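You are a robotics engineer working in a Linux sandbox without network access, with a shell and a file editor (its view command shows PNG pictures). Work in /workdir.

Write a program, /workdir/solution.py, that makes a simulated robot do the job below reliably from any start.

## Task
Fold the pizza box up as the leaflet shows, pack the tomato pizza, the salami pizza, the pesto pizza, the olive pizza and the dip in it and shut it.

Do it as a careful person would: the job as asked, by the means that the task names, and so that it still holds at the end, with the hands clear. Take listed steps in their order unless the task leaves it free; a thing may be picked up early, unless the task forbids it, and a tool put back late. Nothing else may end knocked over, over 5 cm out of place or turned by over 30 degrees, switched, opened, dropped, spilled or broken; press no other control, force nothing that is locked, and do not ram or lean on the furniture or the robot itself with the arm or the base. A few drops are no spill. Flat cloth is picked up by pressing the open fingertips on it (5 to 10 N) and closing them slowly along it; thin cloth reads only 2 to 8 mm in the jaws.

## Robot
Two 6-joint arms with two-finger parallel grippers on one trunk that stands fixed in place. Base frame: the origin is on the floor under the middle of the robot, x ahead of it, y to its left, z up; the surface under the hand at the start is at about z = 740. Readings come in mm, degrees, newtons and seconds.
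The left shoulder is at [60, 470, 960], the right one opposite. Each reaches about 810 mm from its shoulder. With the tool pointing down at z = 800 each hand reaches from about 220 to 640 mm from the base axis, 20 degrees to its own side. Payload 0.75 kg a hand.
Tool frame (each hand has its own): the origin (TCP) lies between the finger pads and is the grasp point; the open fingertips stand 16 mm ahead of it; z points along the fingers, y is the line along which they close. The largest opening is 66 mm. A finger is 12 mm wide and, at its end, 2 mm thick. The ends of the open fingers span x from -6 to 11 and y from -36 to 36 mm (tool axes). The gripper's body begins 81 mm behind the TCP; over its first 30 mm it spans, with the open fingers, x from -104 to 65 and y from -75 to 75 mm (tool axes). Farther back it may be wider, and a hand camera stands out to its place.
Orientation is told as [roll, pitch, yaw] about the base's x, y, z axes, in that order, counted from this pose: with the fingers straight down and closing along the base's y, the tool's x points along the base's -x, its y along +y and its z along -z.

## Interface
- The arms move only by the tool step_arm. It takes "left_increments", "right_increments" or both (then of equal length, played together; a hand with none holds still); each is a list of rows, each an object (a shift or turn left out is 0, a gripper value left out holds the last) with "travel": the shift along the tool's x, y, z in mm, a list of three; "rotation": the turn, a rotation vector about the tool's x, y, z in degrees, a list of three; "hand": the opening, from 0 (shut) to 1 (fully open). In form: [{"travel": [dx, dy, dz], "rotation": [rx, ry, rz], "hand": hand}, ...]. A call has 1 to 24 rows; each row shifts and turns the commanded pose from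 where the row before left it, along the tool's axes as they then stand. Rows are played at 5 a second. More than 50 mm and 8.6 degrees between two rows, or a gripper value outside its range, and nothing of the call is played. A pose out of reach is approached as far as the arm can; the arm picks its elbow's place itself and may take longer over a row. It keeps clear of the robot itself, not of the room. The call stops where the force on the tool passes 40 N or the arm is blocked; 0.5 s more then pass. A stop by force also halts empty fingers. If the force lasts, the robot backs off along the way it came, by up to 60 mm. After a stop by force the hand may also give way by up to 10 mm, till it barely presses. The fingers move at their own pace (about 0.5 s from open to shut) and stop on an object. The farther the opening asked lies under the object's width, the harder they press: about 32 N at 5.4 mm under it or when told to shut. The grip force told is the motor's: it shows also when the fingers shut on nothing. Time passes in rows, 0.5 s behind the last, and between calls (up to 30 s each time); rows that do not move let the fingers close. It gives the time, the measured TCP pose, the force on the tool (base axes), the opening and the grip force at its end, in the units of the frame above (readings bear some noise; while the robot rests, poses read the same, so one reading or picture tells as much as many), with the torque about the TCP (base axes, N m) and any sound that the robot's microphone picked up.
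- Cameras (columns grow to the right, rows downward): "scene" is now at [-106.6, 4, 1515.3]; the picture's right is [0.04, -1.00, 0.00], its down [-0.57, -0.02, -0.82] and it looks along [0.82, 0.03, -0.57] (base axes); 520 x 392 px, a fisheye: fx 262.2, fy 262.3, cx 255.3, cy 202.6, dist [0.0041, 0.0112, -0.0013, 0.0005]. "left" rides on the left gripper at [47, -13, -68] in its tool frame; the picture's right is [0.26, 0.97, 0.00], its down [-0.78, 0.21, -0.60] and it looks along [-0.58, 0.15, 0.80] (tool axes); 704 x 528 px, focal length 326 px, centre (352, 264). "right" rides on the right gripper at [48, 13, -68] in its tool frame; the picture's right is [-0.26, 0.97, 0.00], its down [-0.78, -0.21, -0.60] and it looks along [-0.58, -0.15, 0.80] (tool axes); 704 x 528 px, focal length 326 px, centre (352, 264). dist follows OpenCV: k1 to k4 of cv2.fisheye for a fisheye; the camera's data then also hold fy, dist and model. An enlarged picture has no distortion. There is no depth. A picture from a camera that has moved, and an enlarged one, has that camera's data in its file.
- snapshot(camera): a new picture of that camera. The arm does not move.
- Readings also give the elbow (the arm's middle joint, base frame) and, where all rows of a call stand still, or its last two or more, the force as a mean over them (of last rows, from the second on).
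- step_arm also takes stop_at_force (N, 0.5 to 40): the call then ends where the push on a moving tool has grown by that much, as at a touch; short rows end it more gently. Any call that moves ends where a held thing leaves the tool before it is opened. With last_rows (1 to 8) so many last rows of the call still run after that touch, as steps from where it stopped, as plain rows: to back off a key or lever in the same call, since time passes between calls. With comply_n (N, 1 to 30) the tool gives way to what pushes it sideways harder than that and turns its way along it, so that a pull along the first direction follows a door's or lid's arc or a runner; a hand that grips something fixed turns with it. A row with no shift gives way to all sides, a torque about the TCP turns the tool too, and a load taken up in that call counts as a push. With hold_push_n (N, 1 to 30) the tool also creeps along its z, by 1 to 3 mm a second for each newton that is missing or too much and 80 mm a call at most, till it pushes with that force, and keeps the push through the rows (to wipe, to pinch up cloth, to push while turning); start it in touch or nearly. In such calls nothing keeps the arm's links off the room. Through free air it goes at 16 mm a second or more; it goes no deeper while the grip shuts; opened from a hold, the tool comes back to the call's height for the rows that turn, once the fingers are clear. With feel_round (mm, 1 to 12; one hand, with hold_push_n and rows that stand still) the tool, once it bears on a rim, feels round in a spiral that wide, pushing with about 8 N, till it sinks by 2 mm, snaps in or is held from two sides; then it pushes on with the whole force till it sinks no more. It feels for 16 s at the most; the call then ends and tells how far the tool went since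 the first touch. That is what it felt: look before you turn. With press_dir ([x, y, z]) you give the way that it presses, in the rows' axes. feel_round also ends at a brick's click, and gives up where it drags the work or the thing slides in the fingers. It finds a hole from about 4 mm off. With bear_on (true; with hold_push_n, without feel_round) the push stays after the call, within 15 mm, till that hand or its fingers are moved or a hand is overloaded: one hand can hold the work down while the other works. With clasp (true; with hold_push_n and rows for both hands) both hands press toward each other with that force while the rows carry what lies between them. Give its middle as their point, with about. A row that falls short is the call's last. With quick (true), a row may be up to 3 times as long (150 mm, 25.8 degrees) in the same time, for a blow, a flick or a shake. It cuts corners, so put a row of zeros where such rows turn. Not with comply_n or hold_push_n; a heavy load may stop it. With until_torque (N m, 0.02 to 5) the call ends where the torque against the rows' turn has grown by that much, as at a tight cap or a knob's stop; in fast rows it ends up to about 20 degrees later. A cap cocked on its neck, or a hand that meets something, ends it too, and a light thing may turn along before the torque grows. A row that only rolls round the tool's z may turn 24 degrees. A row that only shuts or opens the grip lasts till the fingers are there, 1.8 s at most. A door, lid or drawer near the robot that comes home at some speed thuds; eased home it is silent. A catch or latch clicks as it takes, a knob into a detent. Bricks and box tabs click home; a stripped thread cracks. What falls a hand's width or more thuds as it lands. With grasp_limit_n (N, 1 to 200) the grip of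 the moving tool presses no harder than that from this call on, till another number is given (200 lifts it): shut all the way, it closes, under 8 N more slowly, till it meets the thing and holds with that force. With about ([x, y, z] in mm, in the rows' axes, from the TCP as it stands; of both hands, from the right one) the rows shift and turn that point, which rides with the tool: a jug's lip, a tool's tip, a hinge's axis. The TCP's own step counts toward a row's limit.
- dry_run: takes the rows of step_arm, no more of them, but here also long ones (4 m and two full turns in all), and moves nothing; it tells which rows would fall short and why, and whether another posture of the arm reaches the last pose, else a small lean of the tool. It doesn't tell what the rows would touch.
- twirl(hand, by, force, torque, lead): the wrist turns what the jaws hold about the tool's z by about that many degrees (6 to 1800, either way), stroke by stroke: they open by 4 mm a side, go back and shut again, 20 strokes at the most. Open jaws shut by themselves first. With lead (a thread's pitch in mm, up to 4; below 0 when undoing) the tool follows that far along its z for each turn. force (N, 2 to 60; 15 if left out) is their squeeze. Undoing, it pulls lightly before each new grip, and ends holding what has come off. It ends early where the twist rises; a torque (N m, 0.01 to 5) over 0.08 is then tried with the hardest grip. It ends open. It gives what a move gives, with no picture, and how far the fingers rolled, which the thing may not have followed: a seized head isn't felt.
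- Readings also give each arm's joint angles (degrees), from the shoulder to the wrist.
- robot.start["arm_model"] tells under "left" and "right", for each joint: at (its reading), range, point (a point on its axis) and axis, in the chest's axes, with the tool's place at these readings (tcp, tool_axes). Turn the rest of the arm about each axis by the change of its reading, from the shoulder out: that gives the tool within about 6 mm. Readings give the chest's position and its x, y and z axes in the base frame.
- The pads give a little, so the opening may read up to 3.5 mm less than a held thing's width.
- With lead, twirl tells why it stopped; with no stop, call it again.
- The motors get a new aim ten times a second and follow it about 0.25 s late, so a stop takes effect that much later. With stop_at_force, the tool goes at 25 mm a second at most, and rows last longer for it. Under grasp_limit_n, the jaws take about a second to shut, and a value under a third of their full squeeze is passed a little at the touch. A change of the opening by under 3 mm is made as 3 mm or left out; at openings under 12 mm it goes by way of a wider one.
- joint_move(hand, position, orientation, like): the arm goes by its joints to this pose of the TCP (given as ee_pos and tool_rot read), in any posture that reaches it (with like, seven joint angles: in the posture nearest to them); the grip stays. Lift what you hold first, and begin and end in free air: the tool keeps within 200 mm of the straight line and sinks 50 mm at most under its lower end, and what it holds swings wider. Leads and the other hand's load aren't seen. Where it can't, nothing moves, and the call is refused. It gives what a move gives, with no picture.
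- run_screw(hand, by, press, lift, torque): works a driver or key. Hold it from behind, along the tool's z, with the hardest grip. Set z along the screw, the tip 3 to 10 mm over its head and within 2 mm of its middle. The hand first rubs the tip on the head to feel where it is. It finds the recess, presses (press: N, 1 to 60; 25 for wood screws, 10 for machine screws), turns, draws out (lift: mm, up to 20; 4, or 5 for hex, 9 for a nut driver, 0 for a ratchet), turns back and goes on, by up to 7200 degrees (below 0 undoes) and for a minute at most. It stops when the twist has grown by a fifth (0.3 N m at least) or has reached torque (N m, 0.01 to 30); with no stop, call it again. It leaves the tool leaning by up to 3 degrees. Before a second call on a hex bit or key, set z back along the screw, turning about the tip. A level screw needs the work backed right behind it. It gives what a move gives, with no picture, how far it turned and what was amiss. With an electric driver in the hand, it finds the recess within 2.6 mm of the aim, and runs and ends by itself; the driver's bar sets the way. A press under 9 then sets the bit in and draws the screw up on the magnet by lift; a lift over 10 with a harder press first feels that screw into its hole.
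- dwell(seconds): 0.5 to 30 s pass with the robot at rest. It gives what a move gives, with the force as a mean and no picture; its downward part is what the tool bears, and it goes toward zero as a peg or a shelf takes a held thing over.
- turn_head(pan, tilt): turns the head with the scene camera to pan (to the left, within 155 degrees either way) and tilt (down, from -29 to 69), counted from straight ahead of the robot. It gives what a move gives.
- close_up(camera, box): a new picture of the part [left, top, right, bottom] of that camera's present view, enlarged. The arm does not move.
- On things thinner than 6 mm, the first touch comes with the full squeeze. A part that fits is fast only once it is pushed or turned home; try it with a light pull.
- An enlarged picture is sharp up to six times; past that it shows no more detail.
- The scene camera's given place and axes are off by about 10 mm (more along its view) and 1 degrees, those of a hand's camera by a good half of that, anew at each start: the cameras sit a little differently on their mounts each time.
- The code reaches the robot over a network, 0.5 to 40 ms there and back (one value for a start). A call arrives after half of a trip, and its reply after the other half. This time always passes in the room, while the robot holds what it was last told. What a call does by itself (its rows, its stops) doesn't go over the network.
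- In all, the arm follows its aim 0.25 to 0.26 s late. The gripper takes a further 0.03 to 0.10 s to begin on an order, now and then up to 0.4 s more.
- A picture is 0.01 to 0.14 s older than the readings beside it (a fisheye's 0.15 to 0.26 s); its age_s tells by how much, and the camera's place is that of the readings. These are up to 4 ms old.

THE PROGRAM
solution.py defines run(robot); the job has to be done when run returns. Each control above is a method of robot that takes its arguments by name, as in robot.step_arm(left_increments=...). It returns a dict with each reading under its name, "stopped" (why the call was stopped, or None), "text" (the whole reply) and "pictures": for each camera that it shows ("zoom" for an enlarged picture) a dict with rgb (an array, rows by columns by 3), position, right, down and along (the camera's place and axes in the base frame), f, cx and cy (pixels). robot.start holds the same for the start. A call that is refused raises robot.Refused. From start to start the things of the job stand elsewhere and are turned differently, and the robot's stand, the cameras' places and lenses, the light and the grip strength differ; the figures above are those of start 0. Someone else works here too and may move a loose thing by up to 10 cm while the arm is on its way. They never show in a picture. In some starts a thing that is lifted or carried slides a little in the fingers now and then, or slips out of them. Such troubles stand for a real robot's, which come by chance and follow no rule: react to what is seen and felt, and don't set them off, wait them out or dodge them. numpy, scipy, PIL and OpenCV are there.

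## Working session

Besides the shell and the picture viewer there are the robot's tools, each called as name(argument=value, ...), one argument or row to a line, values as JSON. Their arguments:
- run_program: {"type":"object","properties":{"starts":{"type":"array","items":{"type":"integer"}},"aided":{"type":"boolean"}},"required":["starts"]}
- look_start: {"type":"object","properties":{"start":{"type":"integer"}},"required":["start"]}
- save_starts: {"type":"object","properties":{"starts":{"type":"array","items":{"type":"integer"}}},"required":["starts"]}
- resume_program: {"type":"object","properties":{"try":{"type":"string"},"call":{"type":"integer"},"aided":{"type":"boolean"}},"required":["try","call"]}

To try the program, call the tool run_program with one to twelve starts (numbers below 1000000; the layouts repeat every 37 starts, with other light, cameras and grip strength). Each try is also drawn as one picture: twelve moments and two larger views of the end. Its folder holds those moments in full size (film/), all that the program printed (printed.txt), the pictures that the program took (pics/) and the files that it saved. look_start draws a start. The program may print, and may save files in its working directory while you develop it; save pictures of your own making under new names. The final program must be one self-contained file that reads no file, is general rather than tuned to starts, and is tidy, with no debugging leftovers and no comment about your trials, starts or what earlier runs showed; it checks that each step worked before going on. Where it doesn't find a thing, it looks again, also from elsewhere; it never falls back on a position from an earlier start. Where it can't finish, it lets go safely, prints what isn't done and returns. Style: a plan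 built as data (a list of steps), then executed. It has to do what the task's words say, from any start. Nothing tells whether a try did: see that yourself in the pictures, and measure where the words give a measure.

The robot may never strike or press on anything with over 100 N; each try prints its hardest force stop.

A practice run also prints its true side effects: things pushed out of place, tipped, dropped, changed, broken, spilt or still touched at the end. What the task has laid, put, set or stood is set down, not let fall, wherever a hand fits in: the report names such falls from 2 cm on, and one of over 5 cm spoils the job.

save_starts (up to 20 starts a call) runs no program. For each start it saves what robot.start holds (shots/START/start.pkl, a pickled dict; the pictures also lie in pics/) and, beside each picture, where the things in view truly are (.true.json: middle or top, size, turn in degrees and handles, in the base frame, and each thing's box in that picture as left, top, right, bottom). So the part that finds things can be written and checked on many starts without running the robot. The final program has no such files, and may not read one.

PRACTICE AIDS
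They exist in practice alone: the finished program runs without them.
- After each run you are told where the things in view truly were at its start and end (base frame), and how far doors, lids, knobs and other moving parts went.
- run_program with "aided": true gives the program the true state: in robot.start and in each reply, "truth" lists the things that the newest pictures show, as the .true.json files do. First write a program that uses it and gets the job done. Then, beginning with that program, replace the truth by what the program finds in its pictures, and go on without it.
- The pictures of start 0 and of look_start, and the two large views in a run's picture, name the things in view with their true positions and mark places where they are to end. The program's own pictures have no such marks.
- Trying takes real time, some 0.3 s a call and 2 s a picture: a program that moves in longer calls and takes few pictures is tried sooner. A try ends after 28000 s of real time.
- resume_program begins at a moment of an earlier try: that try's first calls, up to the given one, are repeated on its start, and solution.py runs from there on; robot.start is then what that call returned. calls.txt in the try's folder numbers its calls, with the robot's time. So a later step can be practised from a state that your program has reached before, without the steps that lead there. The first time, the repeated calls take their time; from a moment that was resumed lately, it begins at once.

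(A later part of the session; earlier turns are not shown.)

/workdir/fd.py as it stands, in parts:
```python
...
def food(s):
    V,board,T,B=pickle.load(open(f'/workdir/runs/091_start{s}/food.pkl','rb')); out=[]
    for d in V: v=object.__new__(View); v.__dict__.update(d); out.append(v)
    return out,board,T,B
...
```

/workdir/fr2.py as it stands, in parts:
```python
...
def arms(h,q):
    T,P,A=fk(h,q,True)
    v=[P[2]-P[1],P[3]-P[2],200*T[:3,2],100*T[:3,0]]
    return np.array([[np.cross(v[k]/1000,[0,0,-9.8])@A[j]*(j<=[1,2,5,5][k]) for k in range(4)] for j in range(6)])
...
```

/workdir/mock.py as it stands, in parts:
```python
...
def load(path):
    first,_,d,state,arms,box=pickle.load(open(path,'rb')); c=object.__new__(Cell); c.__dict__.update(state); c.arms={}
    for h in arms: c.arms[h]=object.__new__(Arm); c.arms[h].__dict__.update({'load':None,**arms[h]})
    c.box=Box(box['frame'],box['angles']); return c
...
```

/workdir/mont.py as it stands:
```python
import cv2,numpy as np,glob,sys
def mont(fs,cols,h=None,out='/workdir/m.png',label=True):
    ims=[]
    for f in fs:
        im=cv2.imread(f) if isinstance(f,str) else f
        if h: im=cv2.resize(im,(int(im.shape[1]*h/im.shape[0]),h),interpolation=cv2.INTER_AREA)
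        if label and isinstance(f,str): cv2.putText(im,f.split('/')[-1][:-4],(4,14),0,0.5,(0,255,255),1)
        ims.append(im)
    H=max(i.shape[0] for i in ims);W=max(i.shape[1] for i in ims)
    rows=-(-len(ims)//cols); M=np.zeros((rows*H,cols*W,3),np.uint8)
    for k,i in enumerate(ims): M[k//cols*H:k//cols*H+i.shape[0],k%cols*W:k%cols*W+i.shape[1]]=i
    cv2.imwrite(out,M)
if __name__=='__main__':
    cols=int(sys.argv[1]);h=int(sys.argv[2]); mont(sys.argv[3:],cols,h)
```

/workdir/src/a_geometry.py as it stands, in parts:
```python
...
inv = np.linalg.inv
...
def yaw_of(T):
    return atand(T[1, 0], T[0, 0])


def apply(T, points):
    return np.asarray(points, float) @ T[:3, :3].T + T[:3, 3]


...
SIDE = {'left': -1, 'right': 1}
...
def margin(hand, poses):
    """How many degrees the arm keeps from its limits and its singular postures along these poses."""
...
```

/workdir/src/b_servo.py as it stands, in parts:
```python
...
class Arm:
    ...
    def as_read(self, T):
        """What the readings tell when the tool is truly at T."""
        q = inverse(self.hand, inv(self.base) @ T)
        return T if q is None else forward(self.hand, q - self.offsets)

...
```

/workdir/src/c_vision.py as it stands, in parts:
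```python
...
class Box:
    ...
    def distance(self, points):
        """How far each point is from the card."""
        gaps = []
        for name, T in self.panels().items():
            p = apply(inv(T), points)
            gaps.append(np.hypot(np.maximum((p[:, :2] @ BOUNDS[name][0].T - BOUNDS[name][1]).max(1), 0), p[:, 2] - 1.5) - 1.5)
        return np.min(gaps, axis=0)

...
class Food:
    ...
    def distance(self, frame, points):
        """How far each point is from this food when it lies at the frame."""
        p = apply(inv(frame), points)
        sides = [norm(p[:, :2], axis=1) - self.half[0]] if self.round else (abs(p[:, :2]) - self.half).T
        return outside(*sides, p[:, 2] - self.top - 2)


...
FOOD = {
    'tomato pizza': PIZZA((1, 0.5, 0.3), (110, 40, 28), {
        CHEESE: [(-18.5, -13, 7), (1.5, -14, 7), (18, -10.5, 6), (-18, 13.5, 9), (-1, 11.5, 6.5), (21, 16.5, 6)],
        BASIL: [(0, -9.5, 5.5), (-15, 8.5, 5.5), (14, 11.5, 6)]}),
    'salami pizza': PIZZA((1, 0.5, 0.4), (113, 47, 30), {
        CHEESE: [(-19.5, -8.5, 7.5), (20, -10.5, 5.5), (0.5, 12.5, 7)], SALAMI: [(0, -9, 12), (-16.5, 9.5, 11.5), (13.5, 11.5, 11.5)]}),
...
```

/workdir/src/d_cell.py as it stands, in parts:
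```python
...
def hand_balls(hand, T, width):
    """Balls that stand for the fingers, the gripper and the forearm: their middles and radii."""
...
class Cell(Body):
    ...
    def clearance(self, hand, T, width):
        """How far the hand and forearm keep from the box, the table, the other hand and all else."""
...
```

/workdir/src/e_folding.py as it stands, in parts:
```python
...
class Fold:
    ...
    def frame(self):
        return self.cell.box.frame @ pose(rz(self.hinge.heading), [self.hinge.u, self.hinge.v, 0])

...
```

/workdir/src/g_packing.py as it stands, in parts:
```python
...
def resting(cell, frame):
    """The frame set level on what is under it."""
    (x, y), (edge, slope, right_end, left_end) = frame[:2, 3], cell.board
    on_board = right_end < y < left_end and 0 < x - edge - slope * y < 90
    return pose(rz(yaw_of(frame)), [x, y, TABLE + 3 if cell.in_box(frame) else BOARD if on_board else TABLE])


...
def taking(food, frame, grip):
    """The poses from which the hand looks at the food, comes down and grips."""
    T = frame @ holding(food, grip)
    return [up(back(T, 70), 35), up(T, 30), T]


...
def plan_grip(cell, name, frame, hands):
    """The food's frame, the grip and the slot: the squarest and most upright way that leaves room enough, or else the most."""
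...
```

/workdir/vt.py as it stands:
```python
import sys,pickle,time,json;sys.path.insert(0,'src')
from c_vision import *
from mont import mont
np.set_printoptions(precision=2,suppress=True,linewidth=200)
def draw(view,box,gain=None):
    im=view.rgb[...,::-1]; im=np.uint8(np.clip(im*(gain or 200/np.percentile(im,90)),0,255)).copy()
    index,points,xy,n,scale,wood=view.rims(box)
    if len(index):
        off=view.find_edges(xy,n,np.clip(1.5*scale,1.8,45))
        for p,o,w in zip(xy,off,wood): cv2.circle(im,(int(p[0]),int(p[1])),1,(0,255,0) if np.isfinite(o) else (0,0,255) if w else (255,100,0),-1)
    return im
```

```bash
cd /workdir; ls; cat dev/footer.py; cat lg.sh pk.py; cat hook_topple.py; cat hook_packonly.py
```

```text
ah.pkl
ah.py
ah2.py
ah3.py
build.py
cal0.pkl
cal0b.pkl
cal1.py
cal2.py
cal3.py
cal4.py
ck
design.py
dev
e1.py
e10.py
e11.py
e12.py
e2.py
e3.py
e4.py
e5.py
e6.py
e7.py
e8.py
e9.py
ed.py
fd.py
fin.py
fr.py
fr2.py
geo.py
gv.py
hook_food.py
hook_id.py
hook_lean.py
hook_packonly.py
hook_stuck.py
hook_topple.py
hook_tuckfail.py
last.sh
lay.py
lg.sh
lib0.py
m.png
m10.png
m11.png
m2.png
m9.png
mock.py
mont.py
mosaic.npy
pics
pk.py
poses20.npy
rect.py
runs
scan.py
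sh.sh
shots
solution.py
src
src_bak_113
src_bak_114
st.py
start0
summ.py
sv.py
t1.py
t10.py
t11.py
t12.py
t13.py
t14.py
t15.py
t16.py
t17.py
t18.py
t19.py
t2.py
t20.py
t21.py
t22.py
t23.py
t24.py
t25.py
t26.py
t27.py
t28.py
t29.py
t3.py
t30.py
t31.py
t32.py
t33.py
t34.py
t35.py
t36.py
t37.py
t38.py
t4.py
t5.py
t6.py
t7.py
t8.py
t9.py
tp.py
tp2.py
tp3.py
vt.py


# ======================= development only
import pickle as _pk, time as _time, traceback as _tb
np.set_printoptions(precision=1, suppress=True, linewidth=220)
_D = dict(n=0, truth={}, log=None, t0=_time.time(), step=0)
_NAMES = {'far side': 'right side', 'near side': 'left side', 'far front ear': 'right front ear', 'near front ear': 'left front ear',
          'far back ear': 'right back ear', 'near back ear': 'left back ear', 'far wing': 'right lid wing', 'near wing': 'left lid wing', 'flap': 'lid flap'}
_ab = lambda n: n[0] + 'wg' if n.endswith('wing') else ''.join(w[0] for w in n.split()) if ' ' in n else n
def LOG(*a):
    print(_D['n'], *a, file=_D['log'], flush=True)
def _true(name):
    if name == 'back wall' and 'lid' in _D['truth'] and 'pizza box' in _D['truth']:
        b, l = _D['truth']['pizza box'], _D['truth']['lid']; p = rz(-b['yaw']) @ np.subtract(l['centre'], b['centre'])
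        return atand(p[2], p[1] - 91.5) - atand(86.65 * sind(l['now']), 50 + 86.65 * cosd(l['now']))
    t = _D['truth'].get(_NAMES.get(name, name)); return t['now'] if t and 'now' in t else np.nan
def _state(all=False):
    out = []
    for n in CREASES:
        v = _true(n)
        if np.isfinite(v) and (abs(v - _D.setdefault('last', {}).get(n, 0)) > 0.8 or (all and abs(v) > 0.8)): out.append(f'{_ab(n)}={v:.0f}'); _D['last'][n] = v
    b = _D['truth'].get('pizza box')
    if b:
        key = (*b['centre'], b['yaw'], b['tilt'])
        if key != _D.get('lastbox') or all: out.append('box' + ','.join(f'{x:.0f}' for x in key))
        _D['lastbox'] = key
    for n in ('tomato pizza', 'salami pizza', 'pesto pizza', 'olive pizza', 'dip'):
        b = _D['truth'].get(n)
        if b:
            key = (*b['centre'], b['yaw'], b['tilt'])
            if key != _D.get('last' + n, key): out.append(n[:3] + ','.join(f'{x:.0f}' for x in key))
            _D['last' + n] = key
    return ' '.join(out)
_call = Body.call
def _logged_call(self, name, **kw):
    _D['n'] += 1
    try: r = _call(self, name, **kw)
    except Trouble as t: LOG(name, 'REFUSED', str(t)[:200]); raise
    for t in r.get('truth') or []: _D['truth'][t['name'].replace('pizza box ', '')] = t
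    if name in ('step_arm', 'dwell'):
        hands = [h for h in SIDE if h + '_increments' in kw]
        who = [f.name for f in _tb.extract_stack()[:-1] if f.name not in ('play', 'move', 'move_both', 'call', 'wait', '<lambda>')][-1]
        LOG(who, *[f"{h[0]}:e{self.arms[h].error()} F{self.arms[h].force.round()} w{self.arms[h].width} g{self.arms[h].squeeze}" for h in hands], _state(),
            *[x[:160] for x in r['text'].split('\n') if x.startswith('heard')], (r['stopped'] or '')[:120])
    return r
Body.call = _logged_call
_look = Cell.look
def _logged_look(self, watched=(), hands=()):
    fit = _look(self, watched, hands); b = _D['truth'].get('pizza box'); B = self.box.frame
    d = f"d{B[:2, 3] - b['centre'][:2]} {yaw_of(B) - b['yaw']:.1f}" if b else ''
    names = [n for g in watched for n in g]
    LOG('LOOK', f'{B[:3, 3]} {yaw_of(B):.1f}', d, f'm{fit.matched.sum()}/{fit.missing.sum():.0f} rms{fit.rms:.2f}',
        *[f'{_ab(n)}={self.box.angles[n]:.1f}({_true(n):.0f})' for n in CREASES if n in names or abs(self.box.angles[n] - _true(n)) > 2.5])
    return fit
Cell.look = _logged_look
Cell.__getstate__ = lambda self: {k: v for k, v in self.__dict__.items() if k != 'robot'}
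_attempt = attempt
def attempt(cell, step):
    i = [s.name for s in PLAN].index(step.name)
    arms = {h: a.__dict__ for h, a in cell.arms.items()}
    state = {k: v for k, v in cell.__dict__.items() if k not in ('robot', 'arms', 'box')}
    _pk.dump((i, _D['n'], {k: v for k, v in _D.items() if k != 'log'}, state, arms, cell.box.__dict__), open(f"ck_{_D['n']}.pkl", 'wb'))
    if step.name.startswith(STOP_AT or '#'): raise Trouble('stop here')
    n0 = _D['n']; LOG('==== ATTEMPT', step.name, _state(True))
    _attempt(cell, step)
    names = [n for g in step.watch for n in g]
    LOG('==== RESULT', n0, step.name[:24], *[f'{_ab(n)}={cell.box.angles[n]:.0f}({_true(n):.0f})' for n in names], 'ok' if step.done(cell) else '', f"t{_time.time() - _D['t0']:.0f}")
def run(robot):
    _D['log'] = open('log.txt', 'w'); cell, first = Cell(robot), 0
    for t in robot.start.get('truth') or []: _D['truth'][t['name'].replace('pizza box ', '')] = t
    if RESUME:
        first, _, d, state, arms, box = _pk.load(open(RESUME, 'rb')); _D.update(d); cell.__dict__.update(state); cell.box.__dict__.update(box)
        for h in arms: cell.arms[h].__dict__.update(arms[h])
        _D['t0'] = _time.time()
    to_do = [s._replace(tries=min(s.tries, MAX_TRIES)) if s.name.startswith(("roll", "raise the back", "fold the flap", "shut", "pack")) else s for s in PLAN[first:]]
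    try:
        HOOK(cell)
        while to_do and carry_out(cell, to_do[0]): to_do.pop(0)
    except Trouble as trouble: print(f'{to_do[0].name}: {trouble}')
    except Exception: print(_tb.format_exc()[-900:])
    LOG('END', _state(True))
    import resource; print('MB', resource.getrusage(0).ru_maxrss // 1024, 'calls', _D['n'], 'first not done:', to_do[0].name if to_do else None)
def HOOK(cell): pass
_as_held = as_held
def as_held(cell, food, grip, gripped):
    g = _as_held(cell, food, grip, gripped); LOG('HELD', grip.hand[0], f'face{grip.face} lean{grip.lean} dx{g.x - grip.x:.1f} dz{g.z - grip.z:.1f}', 'unseen' if g is grip else ''); return g
#!/bin/bash
# lg.sh RUN START [pattern] : the log without travel lines
f=$(ls -d /workdir/runs/$(printf %03d $1)_start$2*/ | head -1)log.txt
if [ -z "$3" ]; then grep -v "^[0-9]* \(travel\|withdraw\|settle\|turn_head\)" $f | cut -c1-${W:-140}; else grep "$3" $f | cut -c1-${W:-140}; fi
#!/usr/bin/env python3
"""pk.py RUN : one line per carry: error after the grip, true heights along the way"""
import sys,glob,re
for d in sorted(glob.glob(f'/workdir/runs/{int(sys.argv[1]):03d}_start*'),key=lambda d:int(d.split('start')[-1])):
    L=open(d+'/log.txt').read(); print('==',d.split('/')[-1],open(d+'/printed.txt').read().strip().replace('\n',' / ')[:300])
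    for part in L.split('==== ATTEMPT pack the ')[1:]:
        k=part[:3]; out=[]; e=''
        for l in part.split('\n')[1:]:
            if '====' in l: break
            w=l.split()
            if len(w)<2: continue
            if w[1] in('pack','take'): e=re.search(r'(\w):e\[(.*?)\].*w([\d.]+) g([\d.]+)',l).groups()
            m=re.search(' '+k+r'(-?\d+),(-?\d+),(-?\d+),(-?\d+),(-?\d+)',l)
            if m and w[1] in('carry','travel','let_go','settle'): out.append(f'{w[1][0]}{m.group(3)}/{m.group(5)}')
            if w[1]=='HELD': out.append(' '.join(w[4:]))
        if e: print('  ',k,e[0],'ez',e[1].split()[-1],'w',e[2],'g',e[3],*out)
PLAN[:] = [PLAN[0], *packing_steps()]
PLAN[-1] = PLAN[-1]._replace(tries=12)
_carry, _rng = carry, None
def carry(cell, name, grip, slot):
    global _rng
    if name != 'dip' or cell.notes.get('drops', 0) >= 3: return _carry(cell, name, grip, slot)
    cell.notes['drops'] = cell.notes.get('drops', 0) + 1
    hand = grip.hand; arm = cell.arms[hand]; T = arm.goal; p = apply(T, TIP - 16 * EZ)
    _rng = _rng or np.random.default_rng(int(p[0] * 100))
    cell.move(hand, [up(T, 30)], squeeze=GENTLE)
    for _ in range(60):
        axis = rz(_rng.uniform(0, 360)) @ EX
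        y = np.clip(p[1] + _rng.uniform(-60, 60), cell.board[2] + 50, cell.board[3] - 50)
        q = np.array([cell.board[0] + cell.board[1] * y + _rng.choice([30, 30, -45]), y, BOARD + 42])
        P = shift(*(q - p)) @ about(p, axis, 66) @ T
        if margin(hand, [arm.as_read(between(up(T, 30), P, t)) for t in (0.25, 0.5, 0.75, 1)]) > 3 and cell.clearance(hand, P, 66) > 4:
            cell.move(hand, [up(P, 15), P], squeeze=GENTLE); break
    cell.play({hand: [Row(arm.goal, OPEN)] * 6}, 200)
    raise Trouble('dropped on purpose')
_stand_up = stand_up
def stand_up(cell, hand, tub):
    f = tub @ inv(TOPPLED_DIP.tub); t = _D['truth'].get('dip'); LOG('STAND', hand, f[:3, 3], round(yaw_of(f)), t and (t['centre'], t['yaw'], t['tilt']))
    return _stand_up(cell, hand, tub)
PLAN[:] = [PLAN[0], *packing_steps()]
```

```bash
cd /workdir; W=190 ./lg.sh 116 86 | sed -n '/ATTEMPT pack the olive/,$p' | head -70; grep -h STAND runs/116_*/log.txt; ls runs/116_start86 runs/116_start86/pics | tail -40
```

```text
147 ==== ATTEMPT pack the olive pizza box314,-48,741,16,0
152 close_in l:e[ 2.3 -2.4  7.9] F[ 1.  1. 13.] w66.0 g0.1 oli581,64,759,84,0 
156 pack l:e[ 2.7 -0.9  7.7] F[-5.  4.  1.] w52.4 g2.9 oli586,64,760,84,0 
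157 pack l:e[ 2.4 -0.9  8.2] F[-1.  0.  0.] w43.9 g1.1 oli587,62,760,89,1 
158 back_out l:e[ 0.4 -2.6 -0.4] F[ 7. -4. -1.] w65.6 g0.1 oli587,61,759,90,0 
164 LOOK [314.8 -52.2 740. ] 15.1 d[ 0.8 -4.2] -0.9 m799/0 rms0.40
175 ==== RESULT 147 pack the olive pizza  t425
175 ==== ATTEMPT pack the olive pizza box314,-48,741,16,0
181 close_in l:e[ 4.  -3.7 14.7] F[ 1.  2. 10.] w66.0 g0.5 oli590,61,759,92,0 dip587,154,763,85,0 
185 pack l:e[ 2.2 -4.3 13.9] F[-1.  0.  2.] w49.6 g2.7 oli596,62,759,94,0 
186 pack l:e[ 2.3 -3.9 13.4] F[0. 0. 2.] w42.8 g2.9 oli596,61,759,97,2 
187 back_out l:e[-1.1 -0.4 -0.3] F[ 7. -4. -1.] w66.0 g0.1 oli590,61,759,98,0 dip582,155,763,86,0 
192 LOOK [314.8 -52.3 740. ] 15.1 d[ 0.8 -4.3] -0.9 m820/0 rms0.37
211 ==== RESULT 175 pack the olive pizza  t524
211 ==== ATTEMPT pack the olive pizza box314,-48,741,16,0
220 close_in l:e[ 2.8 -3.8 15.8] F[-7.  6. 10.] w66.0 g0.2 oli591,60,759,98,0 dip583,154,763,86,0 
224 pack l:e[ 0.7 -6.8 14.4] F[ 1. -3. 10.] w48.3 g2.7 oli595,61,759,102,0 
225 pack l:e[ 0.6 -6.8 14.2] F[-4.  1.  3.] w43.2 g2.3 oli594,60,759,105,1 
226 back_out l:e[-0.9 -3.   1.2] F[ 6. -4. -1.] w66.0 g0.0 oli594,61,759,105,0 dip582,154,763,86,0 
232 LOOK [314.7 -52.3 740. ] 15.1 d[ 0.7 -4.3] -0.9 m825/0 rms0.35
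255 ==== RESULT 211 pack the olive pizza  t648
255 ==== ATTEMPT pack the olive pizza box314,-48,741,16,0
262 LOOK [314.7 -52.5 740. ] 15.1 d[ 0.7 -4.5] -0.9 m795/0 rms0.36
285 ==== RESULT 255 pack the olive pizza  t737
285 ==== ATTEMPT pack the olive pizza box314,-48,741,16,0
292 LOOK [314.8 -52.2 740. ] 15.1 d[ 0.8 -4.2] -0.9 m759/0 rms0.45
315 ==== RESULT 285 pack the olive pizza  t818
315 ==== ATTEMPT pack the olive pizza box314,-48,741,16,0
322 LOOK [314.8 -52.3 740. ] 15.1 d[ 0.8 -4.3] -0.9 m791/0 rms0.38
345 ==== RESULT 315 pack the olive pizza  t901
345 ==== ATTEMPT pack the olive pizza box314,-48,741,16,0
352 LOOK [314.8 -52.2 740. ] 15.1 d[ 0.8 -4.2] -0.9 m813/0 rms0.37
375 ==== RESULT 345 pack the olive pizza  t979
375 END box314,-48,741,16,0
289 STAND right [ 496.3 -115.9  723.7] -103 ([499.0, -117.0, 761.0], -178.0, 78)
313 STAND right [ 494.8 -155.7  727.4] -83 ([497.0, -153.0, 760.0], -162.0, 78)
320 STAND right [ 512.6 -175.6  724.3] -53 ([511.0, -175.0, 760.0], -131.0, 78)
326 STAND right [ 531.3 -200.6  728.1] -52 ([531.0, -199.0, 760.0], -131.0, 78)
345 STAND right [ 532.6 -227.9  729.5] -68 ([533.0, -228.0, 760.0], -147.0, 78)
350 STAND right [ 534.8 -262.4  725.7] -56 ([536.0, -260.0, 760.0], -134.0, 78)
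356 STAND right [ 550.  -294.1  724.3] -62 ([551.0, -292.0, 760.0], -140.0, 78)
375 STAND right [ 564.8 -321.5  726.6] -66 ([565.0, -322.0, 760.0], -144.0, 78)
360_zoom.json
360_zoom.png
361_left.json
361_left.png
362_right.json
362_right.png
363_zoom.json
363_zoom.png
369_zoom.json
369_zoom.png
370_zoom.json
370_zoom.png
372_right.json
372_right.png
376_right.json
376_right.png
380_left.json
380_left.png
385_left.json
385_left.png
392_zoom.json
392_zoom.png
393_left.json
393_left.png
394_right.json
394_right.png
395_zoom.json
395_zoom.png
400_zoom.json
400_zoom.png
401_zoom.json
401_zoom.png
404_right.json
404_right.png
408_right.json
408_right.png
412_left.json
412_left.png
416_left.json
416_left.png
```

```bash
cd /workdir; W=170 ./lg.sh 116 86 '.' | sed -n '/^147 ====/,/^175 ==== RES/p' | head -30; echo; W=170 ./lg.sh 115 86 '.' | sed -n '/ATTEMPT pack the olive/,/RESULT/p' | head -50; ls runs/116_start86/pics | head -120 | tr '\n' ' '
```

```text
147 ==== RESULT 120 pack the pesto pizza ok t349
147 ==== ATTEMPT pack the olive pizza box314,-48,741,16,0
148 travel l:e[-1.5  0.  -2.1] F[-6.  3. -0.] w66.0 g0.2  
150 travel l:e[-3.9  2.7  0.3] F[-4.  3. -0.] w66.0 g0.1  
151 travel l:e[-0.5 -0.7 -0.3] F[-6.  4. -0.] w66.0 g0.0  
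152 close_in l:e[ 2.3 -2.4  7.9] F[ 1.  1. 13.] w66.0 g0.1 oli581,64,759,84,0 
153 settle l:e[ 2.3 -2.2  7.8] F[ 2. -0.  9.] w66.0 g0.1  
154 settle l:e[ 2.2 -1.9  7.7] F[ 3. -1. 13.] w66.0 g0.0  
155 settle l:e[ 2.2 -2.   7.7] F[ 3. -1. 12.] w66.0 g0.2  
156 pack l:e[ 2.7 -0.9  7.7] F[-5.  4.  1.] w52.4 g2.9 oli586,64,760,84,0 
157 pack l:e[ 2.4 -0.9  8.2] F[-1.  0.  0.] w43.9 g1.1 oli587,62,760,89,1 
158 back_out l:e[ 0.4 -2.6 -0.4] F[ 7. -4. -1.] w65.6 g0.1 oli587,61,759,90,0 
159 travel l:e[ 121.1 -120.   -81.9] F[ 3. -2. -1.] w65.6 g0.1  
160 travel l:e[ 0.6 -1.1  0.9] F[ 3. -3.  1.] w65.6 g0.0  
161 withdraw l:e[ 0.4 -0.9  0.8] F[ 2. -3.  1.] w65.6 g0.1  
164 LOOK [314.8 -52.2 740. ] 15.1 d[ 0.8 -4.2] -0.9 m799/0 rms0.40
166 travel l:e[-0.  -0.2  1. ] F[ 2. -1.  0.] w65.6 g0.0  
167 withdraw l:e[-0.1  0.   0.9] F[ 2. -0. -0.] w65.6 g0.0  
168 travel r:e[-0.5  0.4 -0.3] F[3. 1. 0.] w66.0 g0.1  
169 withdraw r:e[-0.7  0.3 -0.4] F[3. 1. 1.] w66.0 g0.1  
172 travel r:e[ 0.8 -0.2 -2.6] F[-2. -4. -1.] w66.0 g0.0  
174 travel r:e[ 1.5 -0.6  1.3] F[2. 1. 1.] w66.0 g0.0  
175 withdraw r:e[ 1.4 -0.7  1.2] F[3. 2. 2.] w66.0 g0.0  
175 ==== RESULT 147 pack the olive pizza  t425

151 ==== ATTEMPT pack the olive pizza box314,-48,741,16,0
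152 travel l:e[-0.6 -0.5  0.4] F[-6.  3.  0.] w66.0 g0.1  
154 travel l:e[-0.3 -1.6 -0.7] F[-4.  0. -1.] w66.0 g0.0  
155 close_in l:e[ 1.7 -1.7  4.4] F[-5.  4.  5.] w66.0 g0.1 oli579,64,759,83,0 
156 settle l:e[ 1.7 -1.5  4.3] F[ 7. -4. -1.] w66.0 g0.0  
157 settle l:e[ 1.6 -1.4  4.6] F[-6.  3.  2.] w66.0 g0.2  
158 settle l:e[ 1.6 -1.4  4.5] F[-6.  3.  1.] w66.0 g0.0  
159 pack l:e[ 1.2 -1.4  3.9] F[-5.  3.  3.] w45.6 g0.7 oli584,63,759,90,0 
160 pack l:e[ 1.5 -1.6  3.3] F[ 2. -1.  3.] w43.9 g4.9  
161 shove l:e[ 1.9 -0.9  3. ] F[ 5. -2. -1.] w43.9 g4.9 oli574,67,760,125,0 
162 let_go l:e[ 2.8 -0.1  3.7] F[ 2. -1.  1.] w54.7 g0.1 oli574,67,759,125,0 
163 let_go l:e[-0.6 -1.8 -0.3] F[ 4. -3. -1.] w54.7 g0.0 oli574,68,759,125,0 
164 travel l:e[ 106.  -124.7  -78.3] F[ 4. -2. -1.] w54.7 g0.0  
165 travel l:e[ 1.  -0.7 -0.4] F[ 3. -2. -0.] w54.7 g0.0  
166 withdraw l:e[ 0.5 -0.2 -0.4] F[ 2. -1. -1.] w66.0 g0.0  
169 LOOK [314.8 -52.1 740. ] 15.1 d[ 0.8 -4.1] -0.9 m823/0 rms0.39
171 travel l:e[ 1.2 -0.1  0.7] F[ 2. -1.  0.] w66.0 g0.0  
172 withdraw l:e[ 1.2 -0.   0.6] F[ 3. -1.  0.] w66.0 g0.0  
173 travel r:e[ 0.1 -1.  -0.6] F[3. 1. 0.] w65.6 g0.0  
174 withdraw r:e[-0.1 -1.1 -0.7] F[2. 1. 0.] w65.6 g0.1  
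175 ==== RESULT 151 pack the olive pizza  t472
175 ==== ATTEMPT pack the olive pizza box314,-48,741,16,0
176 travel r:e[-0.  -2.8 -1.3] F[-4. -2. -0.] w65.6 g0.2  
177 withdraw r:e[ 0.2 -2.6 -1.2] F[-3. -1. -0.] w65.6 g0.1  
178 travel l:e[ 0.8 -1.2  0.3] F[-6.  3. -1.] w66.0 g0.1  
180 travel l:e[-0.3 -1.8  0.2] F[-4.  3.  0.] w66.0 g0.0  
181 close_in l:e[-2.5  0.  -0.4] F[-6.  5.  4.] w65.6 g0.0 oli574,67,759,125,0 
182 settle l:e[-1.1 -1.3  0.2] F[-4.  2.  1.] w66.0 g0.1  
183 settle l:e[-0.8 -1.4 -0.3] F[ 5. -4.  2.] w66.0 g0.4  
184 settle l:e[-0.6 -1.6 -0.2] F[ 2. -2. -1.] w66.0 g0.1  
185 pack l:e[-0.7 -1.2  0.1] F[-2.  1. -0.] w45.9 g9.8 oli575,68,760,125,0 
186 pack l:e[-0.6 -1.1  0.5] F[-0.  1. -0.] w45.6 g2.7  
188 carry l:e[ 0.1 -1.  -1.1] F[-0. -0. -2.] w45.6 g2.8 oli576,68,809,125,0 
189 travel l:e[0.9 0.5 0.9] F[ 3. -4. -1.] w45.6 g2.5 oli336,7,837,110,16 
190 LOOK [314.6 -52.3 740. ] 15.1 d[ 0.6 -4.3] -0.9 m228/0 rms0.29
191 HELD l face-1 lean22 dx-0.3 dz-0.0 
192 carry l:e[ 0.6  0.6 -0.1] F[ 0. -1.  1.] w45.6 g3.1 oli341,16,776,110,17 
193 carry l:e[1.3 0.7 0.8] F[ 2. -1.  2.] w45.6 g2.9 oli342,17,762,109,16 
194 let_go l:e[ 0.4 -0.3  0.7] F[ 1. -3. -2.] w56.4 g0.2 oli342,18,752,109,0 
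195 let_go l:e[ 0.2 -0.7 -0.4] F[ 0.  0. -2.] w56.4 g0.1  
196 travel l:e[ 0.2 -0.   0.5] F[ 4. -2.  1.] w56.4 g0.0  
197 withdraw l:e[-0.3  1.1  0.3] F[ 3. -2.  0.] w65.6 g0.1  
200 LOOK [314.4 -52.3 740. ] 15.1 d[ 0.4 -4.3] -0.9 m811/0 rms0.38
201 ==== RESULT 175 pack the olive pizza ok t537
000_left.json 000_left.png 000_right.json 000_right.png 000_scene.json 000_scene.png 002_left.json 002_left.png 004_right.json 004_right.png 012_scene.json 012_scene.png 013_zoom.json 013_zoom.png 016_left.json 016_left.png 019_left.json 019_left.png 021_left.json 021_left.png 024_left.json 024_left.png 026_left.json 026_left.png 029_left.json 029_left.png 031_left.json 031_left.png 035_left.json 035_left.png 038_left.json 038_left.png 040_left.json 040_left.png 045_right.json 045_right.png 048_right.json 048_right.png 050_right.json 050_right.png 053_right.json 053_right.png 055_right.json 055_right.png 058_right.json 058_right.png 060_right.json 060_right.png 063_right.json 063_right.png 065_right.json 065_right.png 068_right.json 068_right.png 073_zoom.json 073_zoom.png 074_zoom.json 074_zoom.png 075_zoom.json 075_zoom.png 081_zoom.json 081_zoom.png 082_left.json 082_left.png 083_right.json 083_right.png 084_zoom.json 084_zoom.png 085_left.json 085_left.png 086_right.json 086_right.png 087_zoom.json 087_zoom.png 090_right.json 090_right.png 096_right.json 096_right.png 099_zoom.json 099_zoom.png 100_right.json 100_right.png 108_zoom.json 108_zoom.png 109_left.json 109_left.png 110_right.json 110_right.png 111_zoom.json 111_zoom.png 115_right.json 115_right.png 122_right.json 122_right.png 125_zoom.json 125_zoom.png 126_right.json 126_right.png 139_zoom.json 139_zoom.png 140_left.json 140_left.png 141_right.json 141_right.png 142_zoom.json 142_zoom.png 146_right.json 146_right.png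 153_right.json 153_right.png 157_zoom.json 157_zoom.png 158_right.json 158_right.png 169_zoom.json 169_zoom.png 170_left.json 170_left.png 171_right.json 171_right.png 
```

```bash
cd /workdir; cat mock.py; sed -n '/class Food/,$p' src/c_vision.py
```

```text
import sys,pickle,glob,json,time; sys.path.insert(0,'/workdir/src')
from z_plan import *
np.set_printoptions(precision=1,suppress=True,linewidth=220)
def load(path):
    first,_,d,state,arms,box=pickle.load(open(path,'rb')); c=object.__new__(Cell); c.__dict__.update(state); c.arms={}
    for h in arms: c.arms[h]=object.__new__(Arm); c.arms[h].__dict__.update({'load':None,**arms[h]})
    c.box=Box(box['frame'],box['angles']); return c
def layout(s):
    T={}
    for c in ('scene','left','right'):
        for t in json.load(open(f'/workdir/shots/{s}/pics/000_{c}.true.json'))['things']: T[t['name']]=t
    names=[n for n in ('tomato pizza','salami pizza','pesto pizza','olive pizza','dip') if n in T]
    f=np.array([T[n]['centre'][:2] for n in names]); p=np.polyfit(f[:,1],f[:,0],1)
    return (p[1]-32,p[0],f[:,1].min()-37,f[:,1].max()+42),T
from PIL import Image
from vt import draw
from mont import mont
def picture(path):
    j=json.load(open(path[:-4]+'.json')); j['rgb']=np.array(Image.open(path).convert('RGB')); return j
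def view_of(c,path):
    p=picture(path); kind=path[:-4].split('_')[-1]
    return View(p,stated_camera(p)@c.head_mount) if kind=='zoom' else View(p,c.arms[kind].tool()@c.arms[kind].mount)
def at_call(run,start,n):
    """the cell at checkpoint n and the three views of the look before it"""
    d=glob.glob(f'/workdir/runs/{run:03d}_start{start}')[0]; c=load(f'{d}/ck_{n}.pkl')
    calls=[l.split() for l in open(d+'/calls.txt')]; k=-1; files=sorted(glob.glob(d+'/pics/*.png'),key=lambda f:int(f.split('/')[-1].split('_')[0]))
    shots=[int(x[0]) for x in calls if x[0].isdigit() and x[-1] in('snapshot','close_up')]
    own=[f for f in files if not f.split('/')[-1].startswith('000')]
    i=max(j for j,m in enumerate(shots) if m<=n)
    if len(own)!=len(shots): i+=len(own)-len(shots)
    return c,[view_of(c,f) for f in own[i-2:i+1]]
def show(V,box,h=520):
    for i,v in enumerate(V): cv2.imwrite(f'/tmp/v{i}.png',draw(v,box))
    import os; os.system(f'python3 /workdir/mont.py {len(V)} {h} '+' '.join(f'/tmp/v{i}.png' for i in range(len(V))))
class Food:
    """A piece of food, known by a sketch of its top. Its frame lies under its middle, with x along its long side."""

    def __init__(self, half, top, weights, ground, spots, round_=False):
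        self.half, self.top, self.round = np.array(half), top, round_
        self.extent, self.weights = self.half + (5 if round_ else -3), np.float32(weights)
        self.grid = level_grid(self.extent, 1) + top * EZ
        self.sketch = np.full(self.grid.shape, ground, np.float32)
        for colour, circles in spots.items():
            for x, y, radius in circles:
                self.sketch[norm(self.grid - [x, y, top], axis=2) < radius] = colour

    def pattern(self, rgb, step=1):
        """The tints about their mean, with shadows taken out of the brightness."""
        values = tints(rgb) * self.weights
        values = np.float32(np.nan_to_num(values - np.nansum(values, axis=(0, 1)) / (np.isfinite(values).sum((0, 1)) + 1e-6)))
        values[..., 2] -= cv2.GaussianBlur(values[..., 2], (0, 0), 10 / step)
        return values

    def expected(self, view, frame):
        """The pattern that the view should show if this food lies at the frame."""
        return self.pattern(cv2.GaussianBlur(self.sketch, (0, 0), 1.2))

    def search(self, view, middle, reach):
        """The frame within reach of the middle where the view is most as expected."""
        grid, found = level_grid(self.extent + reach, 2) + self.top * EZ, []
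        for frame in (pose(rz(yaw), middle) for yaw in range(0, 10 if self.round else 360, 10)):
            seen, small = self.pattern(view.colours(frame, grid), 2), cv2.resize(self.expected(view, frame), None, fx=0.5, fy=0.5)
            clear = cv2.matchTemplate(seen, small, cv2.TM_CCOEFF) > 0.35 * norm(small) ** 2
            likeness = clear * cv2.matchTemplate(seen, small, cv2.TM_CCOEFF_NORMED)
            at = np.unravel_index(likeness.argmax(), likeness.shape)
            found.append((likeness[at], frame @ shift(*(2 * np.array(at) - reach), 0)))
        return max(found, key=lambda f: f[0])[1]

    def looks(self, view, frame):
        """The pattern that the view shows where this food's top would be."""
        return self.pattern(view.colours(frame, self.grid))

    def fit(self, view, frame, loose, pattern):
        """The frame drawn onto the picture, and the likeness to the pattern there. `loose` gives the doubt in its turns and shifts."""
        def seen(x):
            return unit(self.looks(view, frame @ twist(x))).ravel()

        x, pattern, prior = np.zeros(6), unit(pattern).ravel(), np.diag(0.03 / np.array(loose)) ** 2
        for _ in range(12):
            J = np.column_stack([seen(x + d) - seen(x - d) for d in 0.5 * np.eye(6)])
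            x -= np.linalg.solve(J.T @ J + prior, J.T @ (seen(x) - pattern) + prior @ x)
        return frame @ twist(x), seen(x) @ pattern

    def distance(self, frame, points):
        """How far each point is from this food when it lies at the frame."""
        p = apply(inv(frame), points)
        sides = [norm(p[:, :2], axis=1) - self.half[0]] if self.round else (abs(p[:, :2]) - self.half).T
        return outside(*sides, p[:, 2] - self.top - 2)


class ToppledDip(Food):
    """The dip lying on its side, with x toward its bottom. It is sketched anew for each place that it is seen from."""
    tub = pose(ry(-78), [13, 0, 18])

    def expected(self, view, frame):
        eye, sketch = apply(inv(frame), view.camera[:3, 3]), self.sketch.copy()
        parts = [(TUB, [(17.5, 0), (22.5, 24)]), (FOIL, [(23, 24), (23, 27)])]
        for colour, rims in parts if apply(inv(self.tub), eye)[2] > 27 else parts[::-1]:
            rays = apply(self.tub, [[*(radius * ray(a)), z] for radius, z in rims for a in range(0, 360, 15)]) - eye
            outline = eye + rays * (self.top - eye[2]) / rays[:, 2:]
            cv2.fillConvexPoly(sketch, cv2.convexHull(np.int32(outline[:, 1::-1] + self.extent)), colour)
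        return self.pattern(cv2.GaussianBlur(sketch, (0, 0), 1.2))


CHEESE, BASIL, SALAMI, OLIVE = (144, 123, 95), (49, 73, 33), (90, 32, 30), (37, 33, 30)
TUB, FOIL = (135, 135, 125), (31, 68, 43)
PIZZA = partial(Food, (32, 26), 16.5)
FOOD = {
    'tomato pizza': PIZZA((1, 0.5, 0.3), (110, 40, 28), {
        CHEESE: [(-18.5, -13, 7), (1.5, -14, 7), (18, -10.5, 6), (-18, 13.5, 9), (-1, 11.5, 6.5), (21, 16.5, 6)],
        BASIL: [(0, -9.5, 5.5), (-15, 8.5, 5.5), (14, 11.5, 6)]}),
    'salami pizza': PIZZA((1, 0.5, 0.4), (113, 47, 30), {
        CHEESE: [(-19.5, -8.5, 7.5), (20, -10.5, 5.5), (0.5, 12.5, 7)], SALAMI: [(0, -9, 12), (-16.5, 9.5, 11.5), (13.5, 11.5, 11.5)]}),
    'pesto pizza': PIZZA((1, 0.5, 0.1), (63, 83, 38), {
        CHEESE: [(-16.5, -14, 4.5), (1.5, -11.5, 6.5), (19.5, -10, 7.5), (-18.5, 11.5, 7), (1.5, 11, 8.5), (18.5, 10, 7.5)]}),
    'olive pizza': PIZZA((0.6, 0.6, 1), (146, 126, 74), {
        CHEESE: [(-16, -10, 5.5), (17, -12, 6), (-22, 13, 5), (20, 8, 4.5)], (160, 120, 65): [(-1, 13, 7)],
        OLIVE: [(0.5, -9, 5), (-15.5, 9, 5), (14, 12.5, 5.5)]}),
    'dip': Food((23, 23), 27, (1, 0, 0), (70, 62, 55), {FOIL: [(0, 0, 23)], (80, 100, 85): [(0, 0, 9)]}, round_=True)}
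TOPPLED_DIP = ToppledDip((38, 38), 21, (1, 0.3, 0.3), (70, 48, 34), {})
```

```bash
cd /workdir; cat > t40.py <<'E'
from mock import *
c=load('runs/116_start86/ck_147.pkl'); name='olive pizza'; food=FOOD[name]; frame=c.food.pop(name)
print(frame[:3,3],yaw_of(frame), {n:(f[:3,3],round(yaw_of(f))) for n,f in c.food.items()}, c.board)
turned,grip,slot=plan_grip(c,name,resting(c,frame),SIDE); print(grip,slot,yaw_of(turned))
for T in taking(food,turned,grip):
    L=inv(turned)@T
    print('margin',margin('left',[c.arms['left'].as_read(T)]),'clear',c.clearance('left',T,66))
    for s in (1,-1): print('   ',apply(L,[[x,s*33,16] for x in (-3,8)]).ravel(), '|', apply(L,[[x,s*33,0] for x in (-4,9)]).ravel())
E
python3 t40.py; grep -n "^TIP" src/a_geometry.py; ls runs/116_start86/pics | grep -v json | sed -n '60,80p' | tr '\n' ' '; grep -n "snapshot\|close_up" runs/116_start86/calls.txt | sed -n '55,66p'
```

```text
[583.55  58.42 750.  ] 81.03101039522615 {'dip': (array([586.77, 149.11, 750.  ]), -4), 'tomato pizza': (array([ 285.12, -108.84,  743.  ]), 105), 'salami pizza': (array([368.34, -83.23, 743.  ]), 103), 'pesto pizza': (array([260.55, -17.15, 743.  ]), 104)} (np.float64(526.1226590531074), np.float64(0.0918015933868868), np.float64(-272.67), np.float64(190.67000000000002))
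Grip(hand='left', face=-1, lean=28, x=6, z=10.5, skew=np.float64(10.0), tip=np.float64(-7.0)) (46, 51) 81.03101039522615
margin 19.274121387787645 clear 81.59652709927732
    [ 35.24 -20.79 108.17  44.92 -19.72 103.05] | [ 41.46 -17.89 122.66  52.9  -16.63 116.6 ]
    [ 23.87  43.72 100.13  33.54  44.79  95.  ] | [ 30.09  46.63 114.62  41.52  47.89 108.56]
margin 6.747865221777545 clear 30.166408946343154
    [  4.19 -33.91  41.83  13.86 -32.85  36.7 ] | [ 10.41 -31.01  56.31  21.84 -29.75  50.26]
    [-7.19 30.6  33.78  2.49 31.66 28.66] | [-0.97 33.5  48.27 10.47 34.76 42.21]
margin 3.84435354034197 clear 0.16640894634315373
    [  4.19 -33.91  11.83  13.86 -32.85   6.7 ] | [ 10.41 -31.01  26.31  21.84 -29.75  20.26]
    [-7.19 30.6   3.78  2.49 31.66 -1.34] | [-0.97 33.5  18.27 10.47 34.76 12.21]
142:TIP = np.array([2.5, 0.0, 16.5])
171_right.png 172_zoom.png 174_left.png 189_zoom.png 190_left.png 191_right.png 192_zoom.png 198_zoom.png 199_zoom.png 201_right.png 208_left.png 220_zoom.png 221_left.png 222_right.png 223_zoom.png 228_zoom.png 229_zoom.png 232_right.png 236_right.png 241_left.png 248_left.png 144:144 234.1 s close_up
145:145 234.2 s snapshot
146:146 234.2 s snapshot
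147:147 234.8 s close_up
149:149 240.2 s snapshot
162:162 264.9 s close_up
163:163 264.9 s snapshot
164:164 264.9 s snapshot
165:165 265.5 s close_up
170:170 277.6 s close_up
171:171 279.8 s close_up
173:173 286.4 s snapshot
```

```bash
cd /workdir; P=runs/116_start86/pics; python3 mont.py 3 400 $P/174_left.png $P/208_left.png $P/248_left.png; cat runs/116_start86/printed.txt; ls runs/116_start86 runs/116_start86/film
```

```text
pack the olive pizza: the olive pizza is not well in the fingers
pack the olive pizza: the olive pizza is not well in the fingers
pack the olive pizza: the olive pizza is not well in the fingers
pack the olive pizza: the olive pizza is not where it was
pack the olive pizza: the olive pizza is not where it was
pack the olive pizza: the olive pizza is not where it was
pack the olive pizza: the olive pizza is not where it was
MB 168 calls 375 first not done: pack the olive pizza
runs/116_start86:
calls.txt
ck_0.pkl
ck_120.pkl
ck_147.pkl
ck_175.pkl
ck_211.pkl
ck_255.pkl
ck_285.pkl
ck_315.pkl
ck_345.pkl
ck_68.pkl
ck_72.pkl
ck_93.pkl
film
film.png
log.txt
pics
printed.txt
solution.py

runs/116_start86/film:
00_0s.png
01_24s.png
02_55s.png
03_87s.png
04_119s.png
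05_163s.png
06_218s.png
07_277s.png
08_351s.png
09_442s.png
10_554s.png
11_681s.png
```

View /workdir/m.png

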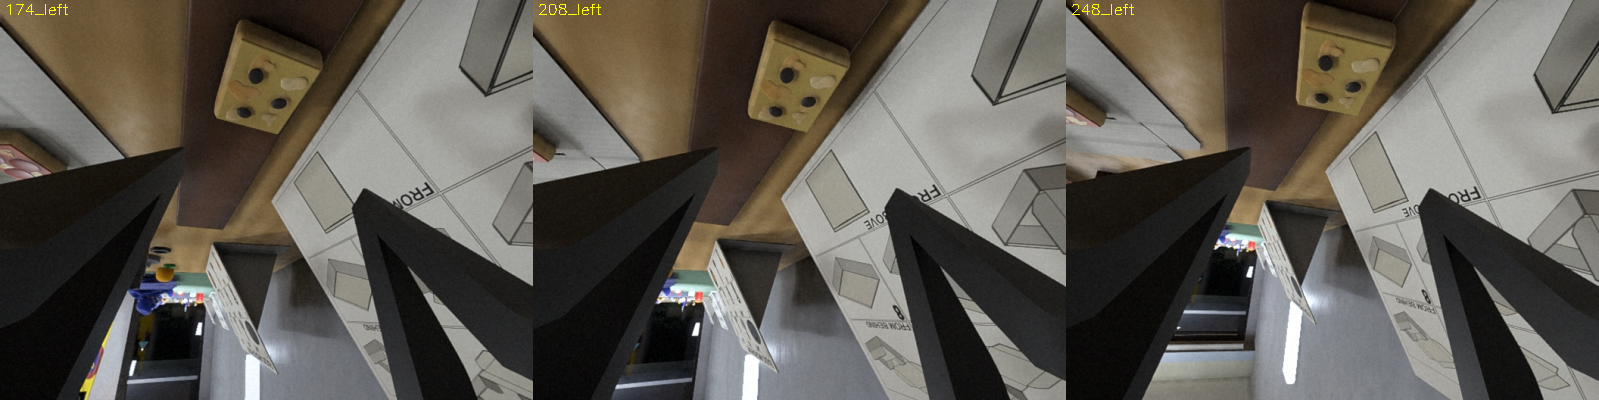

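```bash
cd /workdir; cat > t40.py <<'E'
from mock import *
for ck,true in ((147,(579,64,83)),(175,(587,61,90)),(211,(590,61,98)),(255,(594,61,105))):
    c=load(f'runs/116_start86/ck_{ck}.pkl'); name='olive pizza'; food=FOOD[name]; frame=c.food.pop(name,None)
    if frame is None: print(ck,'none'); continue
    print(ck,frame[:3,3],round(yaw_of(frame)),true, c.food['dip'][:3,3])
    try: turned,grip,slot=plan_grip(c,name,resting(c,frame),SIDE)
    except Trouble as t: print(t); continue
    print(grip,slot,yaw_of(turned))
    T=taking(food,turned,grip)[-1]
    L=inv(turned)@T
    print('margin',margin('left',[c.arms['left'].as_read(T)]),'clear',c.clearance('left',T,66))
    m,r=hand_balls('left',T,66); d=FOOD['dip'].distance(c.food['dip'],m)-r; print('dip',d.min(),d.argmin())
    for s in (1,-1): print('   ',apply(L,[[x,s*33,16] for x in (-3,8)]).ravel(), '|', apply(L,[[x,s*33,0] for x in (-4,9)]).ravel())
E
python3 t40.py;  W=170 ./lg.sh 116 86 '.' | sed -n '/^175 ==== ATT/,/^187/p;/^211 ==== ATT/,/^226/p' 
```

```text
147 [583.55  58.42 750.  ] 81 (579, 64, 83) [586.77 149.11 750.  ]
Grip(hand='left', face=-1, lean=28, x=6, z=10.5, skew=np.float64(10.0), tip=np.float64(-7.0)) (46, 51) 81.03101039522615
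margin 3.84435354034197 clear 0.16640894634315373
dip 19.40089579515837 14
    [  4.19 -33.91  11.83  13.86 -32.85   6.7 ] | [ 10.41 -31.01  26.31  21.84 -29.75  20.26]
    [-7.19 30.6   3.78  2.49 31.66 -1.34] | [-0.97 33.5  18.27 10.47 34.76 12.21]
175 [592.21  55.73 750.  ] 87 (587, 61, 90) [586.77 149.11 750.  ]
Grip(hand='left', face=-1, lean=28, x=6, z=10.5, skew=np.float64(10.0), tip=np.float64(-7.0)) (46, 51) 87.36274807798539
margin 3.4231456488269174 clear 0.16640894634315373
dip 19.517506275869806 14
    [  4.19 -33.91  11.83  13.86 -32.85   6.7 ] | [ 10.41 -31.01  26.31  21.84 -29.75  20.26]
    [-7.19 30.6   3.78  2.49 31.66 -1.34] | [-0.97 33.5  18.27 10.47 34.76 12.21]
211 [594.39  54.77 750.  ] 96 (590, 61, 98) [586.77 149.11 750.  ]
Grip(hand='left', face=-1, lean=39, x=0, z=10.5, skew=np.float64(0.0), tip=np.float64(-4.0)) (46, 51) 96.11637198875923
margin 2.870649228468139 clear 2.26764303696541
dip 2.77137194514728 14
    [ -8.05 -33.    11.6    0.5  -33.49   4.7 ] | [  1.24 -32.09  24.64  11.34 -32.66  16.47]
    [-8.05 32.84  7.    0.5  32.35  0.09] | [ 1.24 33.75 20.03 11.34 33.18 11.87]
255 none
175 ==== ATTEMPT pack the olive pizza box314,-48,741,16,0
176 travel r:e[-0.5 -0.1 -0.1] F[-2. -2. -2.] w66.0 g0.0  
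177 withdraw r:e[-0.3  0.  -0. ] F[-2. -1. -0.] w66.0 g0.0  
178 travel l:e[-0.9  1.4 -0.2] F[-5.  3.  1.] w65.6 g0.1  
180 travel l:e[-0.8  0.3 -0.2] F[-5.  3.  0.] w65.6 g0.0  
181 close_in l:e[ 4.  -3.7 14.7] F[ 1.  2. 10.] w66.0 g0.5 oli590,61,759,92,0 dip587,154,763,85,0 
182 settle l:e[ 3.7 -3.6 14.4] F[-4.  3.  9.] w65.3 g0.0  
183 settle l:e[ 3.8 -3.5 14.4] F[-3.  2.  9.] w65.3 g0.1  
184 settle l:e[ 3.8 -3.4 14.4] F[-4.  3. 10.] w65.6 g0.0  
185 pack l:e[ 2.2 -4.3 13.9] F[-1.  0.  2.] w49.6 g2.7 oli596,62,759,94,0 
186 pack l:e[ 2.3 -3.9 13.4] F[0. 0. 2.] w42.8 g2.9 oli596,61,759,97,2 
187 back_out l:e[-1.1 -0.4 -0.3] F[ 7. -4. -1.] w66.0 g0.1 oli590,61,759,98,0 dip582,155,763,86,0 
211 ==== ATTEMPT pack the olive pizza box314,-48,741,16,0
212 travel r:e[-0.9 -0.2 -0.9] F[-3. -2. -1.] w66.0 g0.1  
213 withdraw r:e[-0.5  0.3 -0.8] F[-2. -2. -0.] w66.0 g0.1  
214 travel l:e[-0.8 -0.1 -0.9] F[-5.  2.  0.] w66.0 g0.1  
216 travel l:e[-0.5  0.1  0. ] F[ 4. -2. -1.] w66.0 g0.1  
218 travel l:e[-3.7 -0.1  5. ] F[-4.  3.  0.] w66.0 g0.0  
219 travel l:e[-0.2 -0.3  0.3] F[-2.  1.  0.] w66.0 g0.0  
220 close_in l:e[ 2.8 -3.8 15.8] F[-7.  6. 10.] w66.0 g0.2 oli591,60,759,98,0 dip583,154,763,86,0 
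221 settle l:e[ 3.5 -4.6 15.7] F[-3.  2. 10.] w66.0 g0.0  
222 settle l:e[ 3.5 -4.4 15.4] F[ 1. -1. 14.] w66.0 g0.0  
223 settle l:e[ 3.5 -4.4 15.3] F[ 1. -0. 15.] w66.0 g0.1 dip583,153,763,86,0 
224 pack l:e[ 0.7 -6.8 14.4] F[ 1. -3. 10.] w48.3 g2.7 oli595,61,759,102,0 
225 pack l:e[ 0.6 -6.8 14.2] F[-4.  1.  3.] w43.2 g2.3 oli594,60,759,105,1 
226 back_out l:e[-0.9 -3.   1.2] F[ 6. -4. -1.] w66.0 g0.0 oli594,61,759,105,0 dip582,154,763,86,0 
```

```bash
cd /workdir; P=runs/116_start86/pics; ls $P | grep png | sed -n '80,100p' | tr '\n' ' '; python3 - <<'E'
from PIL import Image
P='/workdir/runs/116_start86/'
import glob
a=Image.open(P+'film/07_277s.png'); print(a.size)
E
python3 mont.py 2 500 runs/116_start86/film/07_277s.png runs/116_start86/film/08_351s.png runs/116_start86/film/09_442s.png runs/116_start86/film/11_681s.png
```

```text
248_left.png 250_left.png 264_zoom.png 265_left.png 266_right.png 267_zoom.png 272_zoom.png 273_zoom.png 276_right.png 280_right.png 284_left.png 289_left.png 296_zoom.png 297_left.png 298_right.png 299_zoom.png 305_zoom.png 306_zoom.png 308_right.png 312_right.png 317_left.png (640, 400)
```

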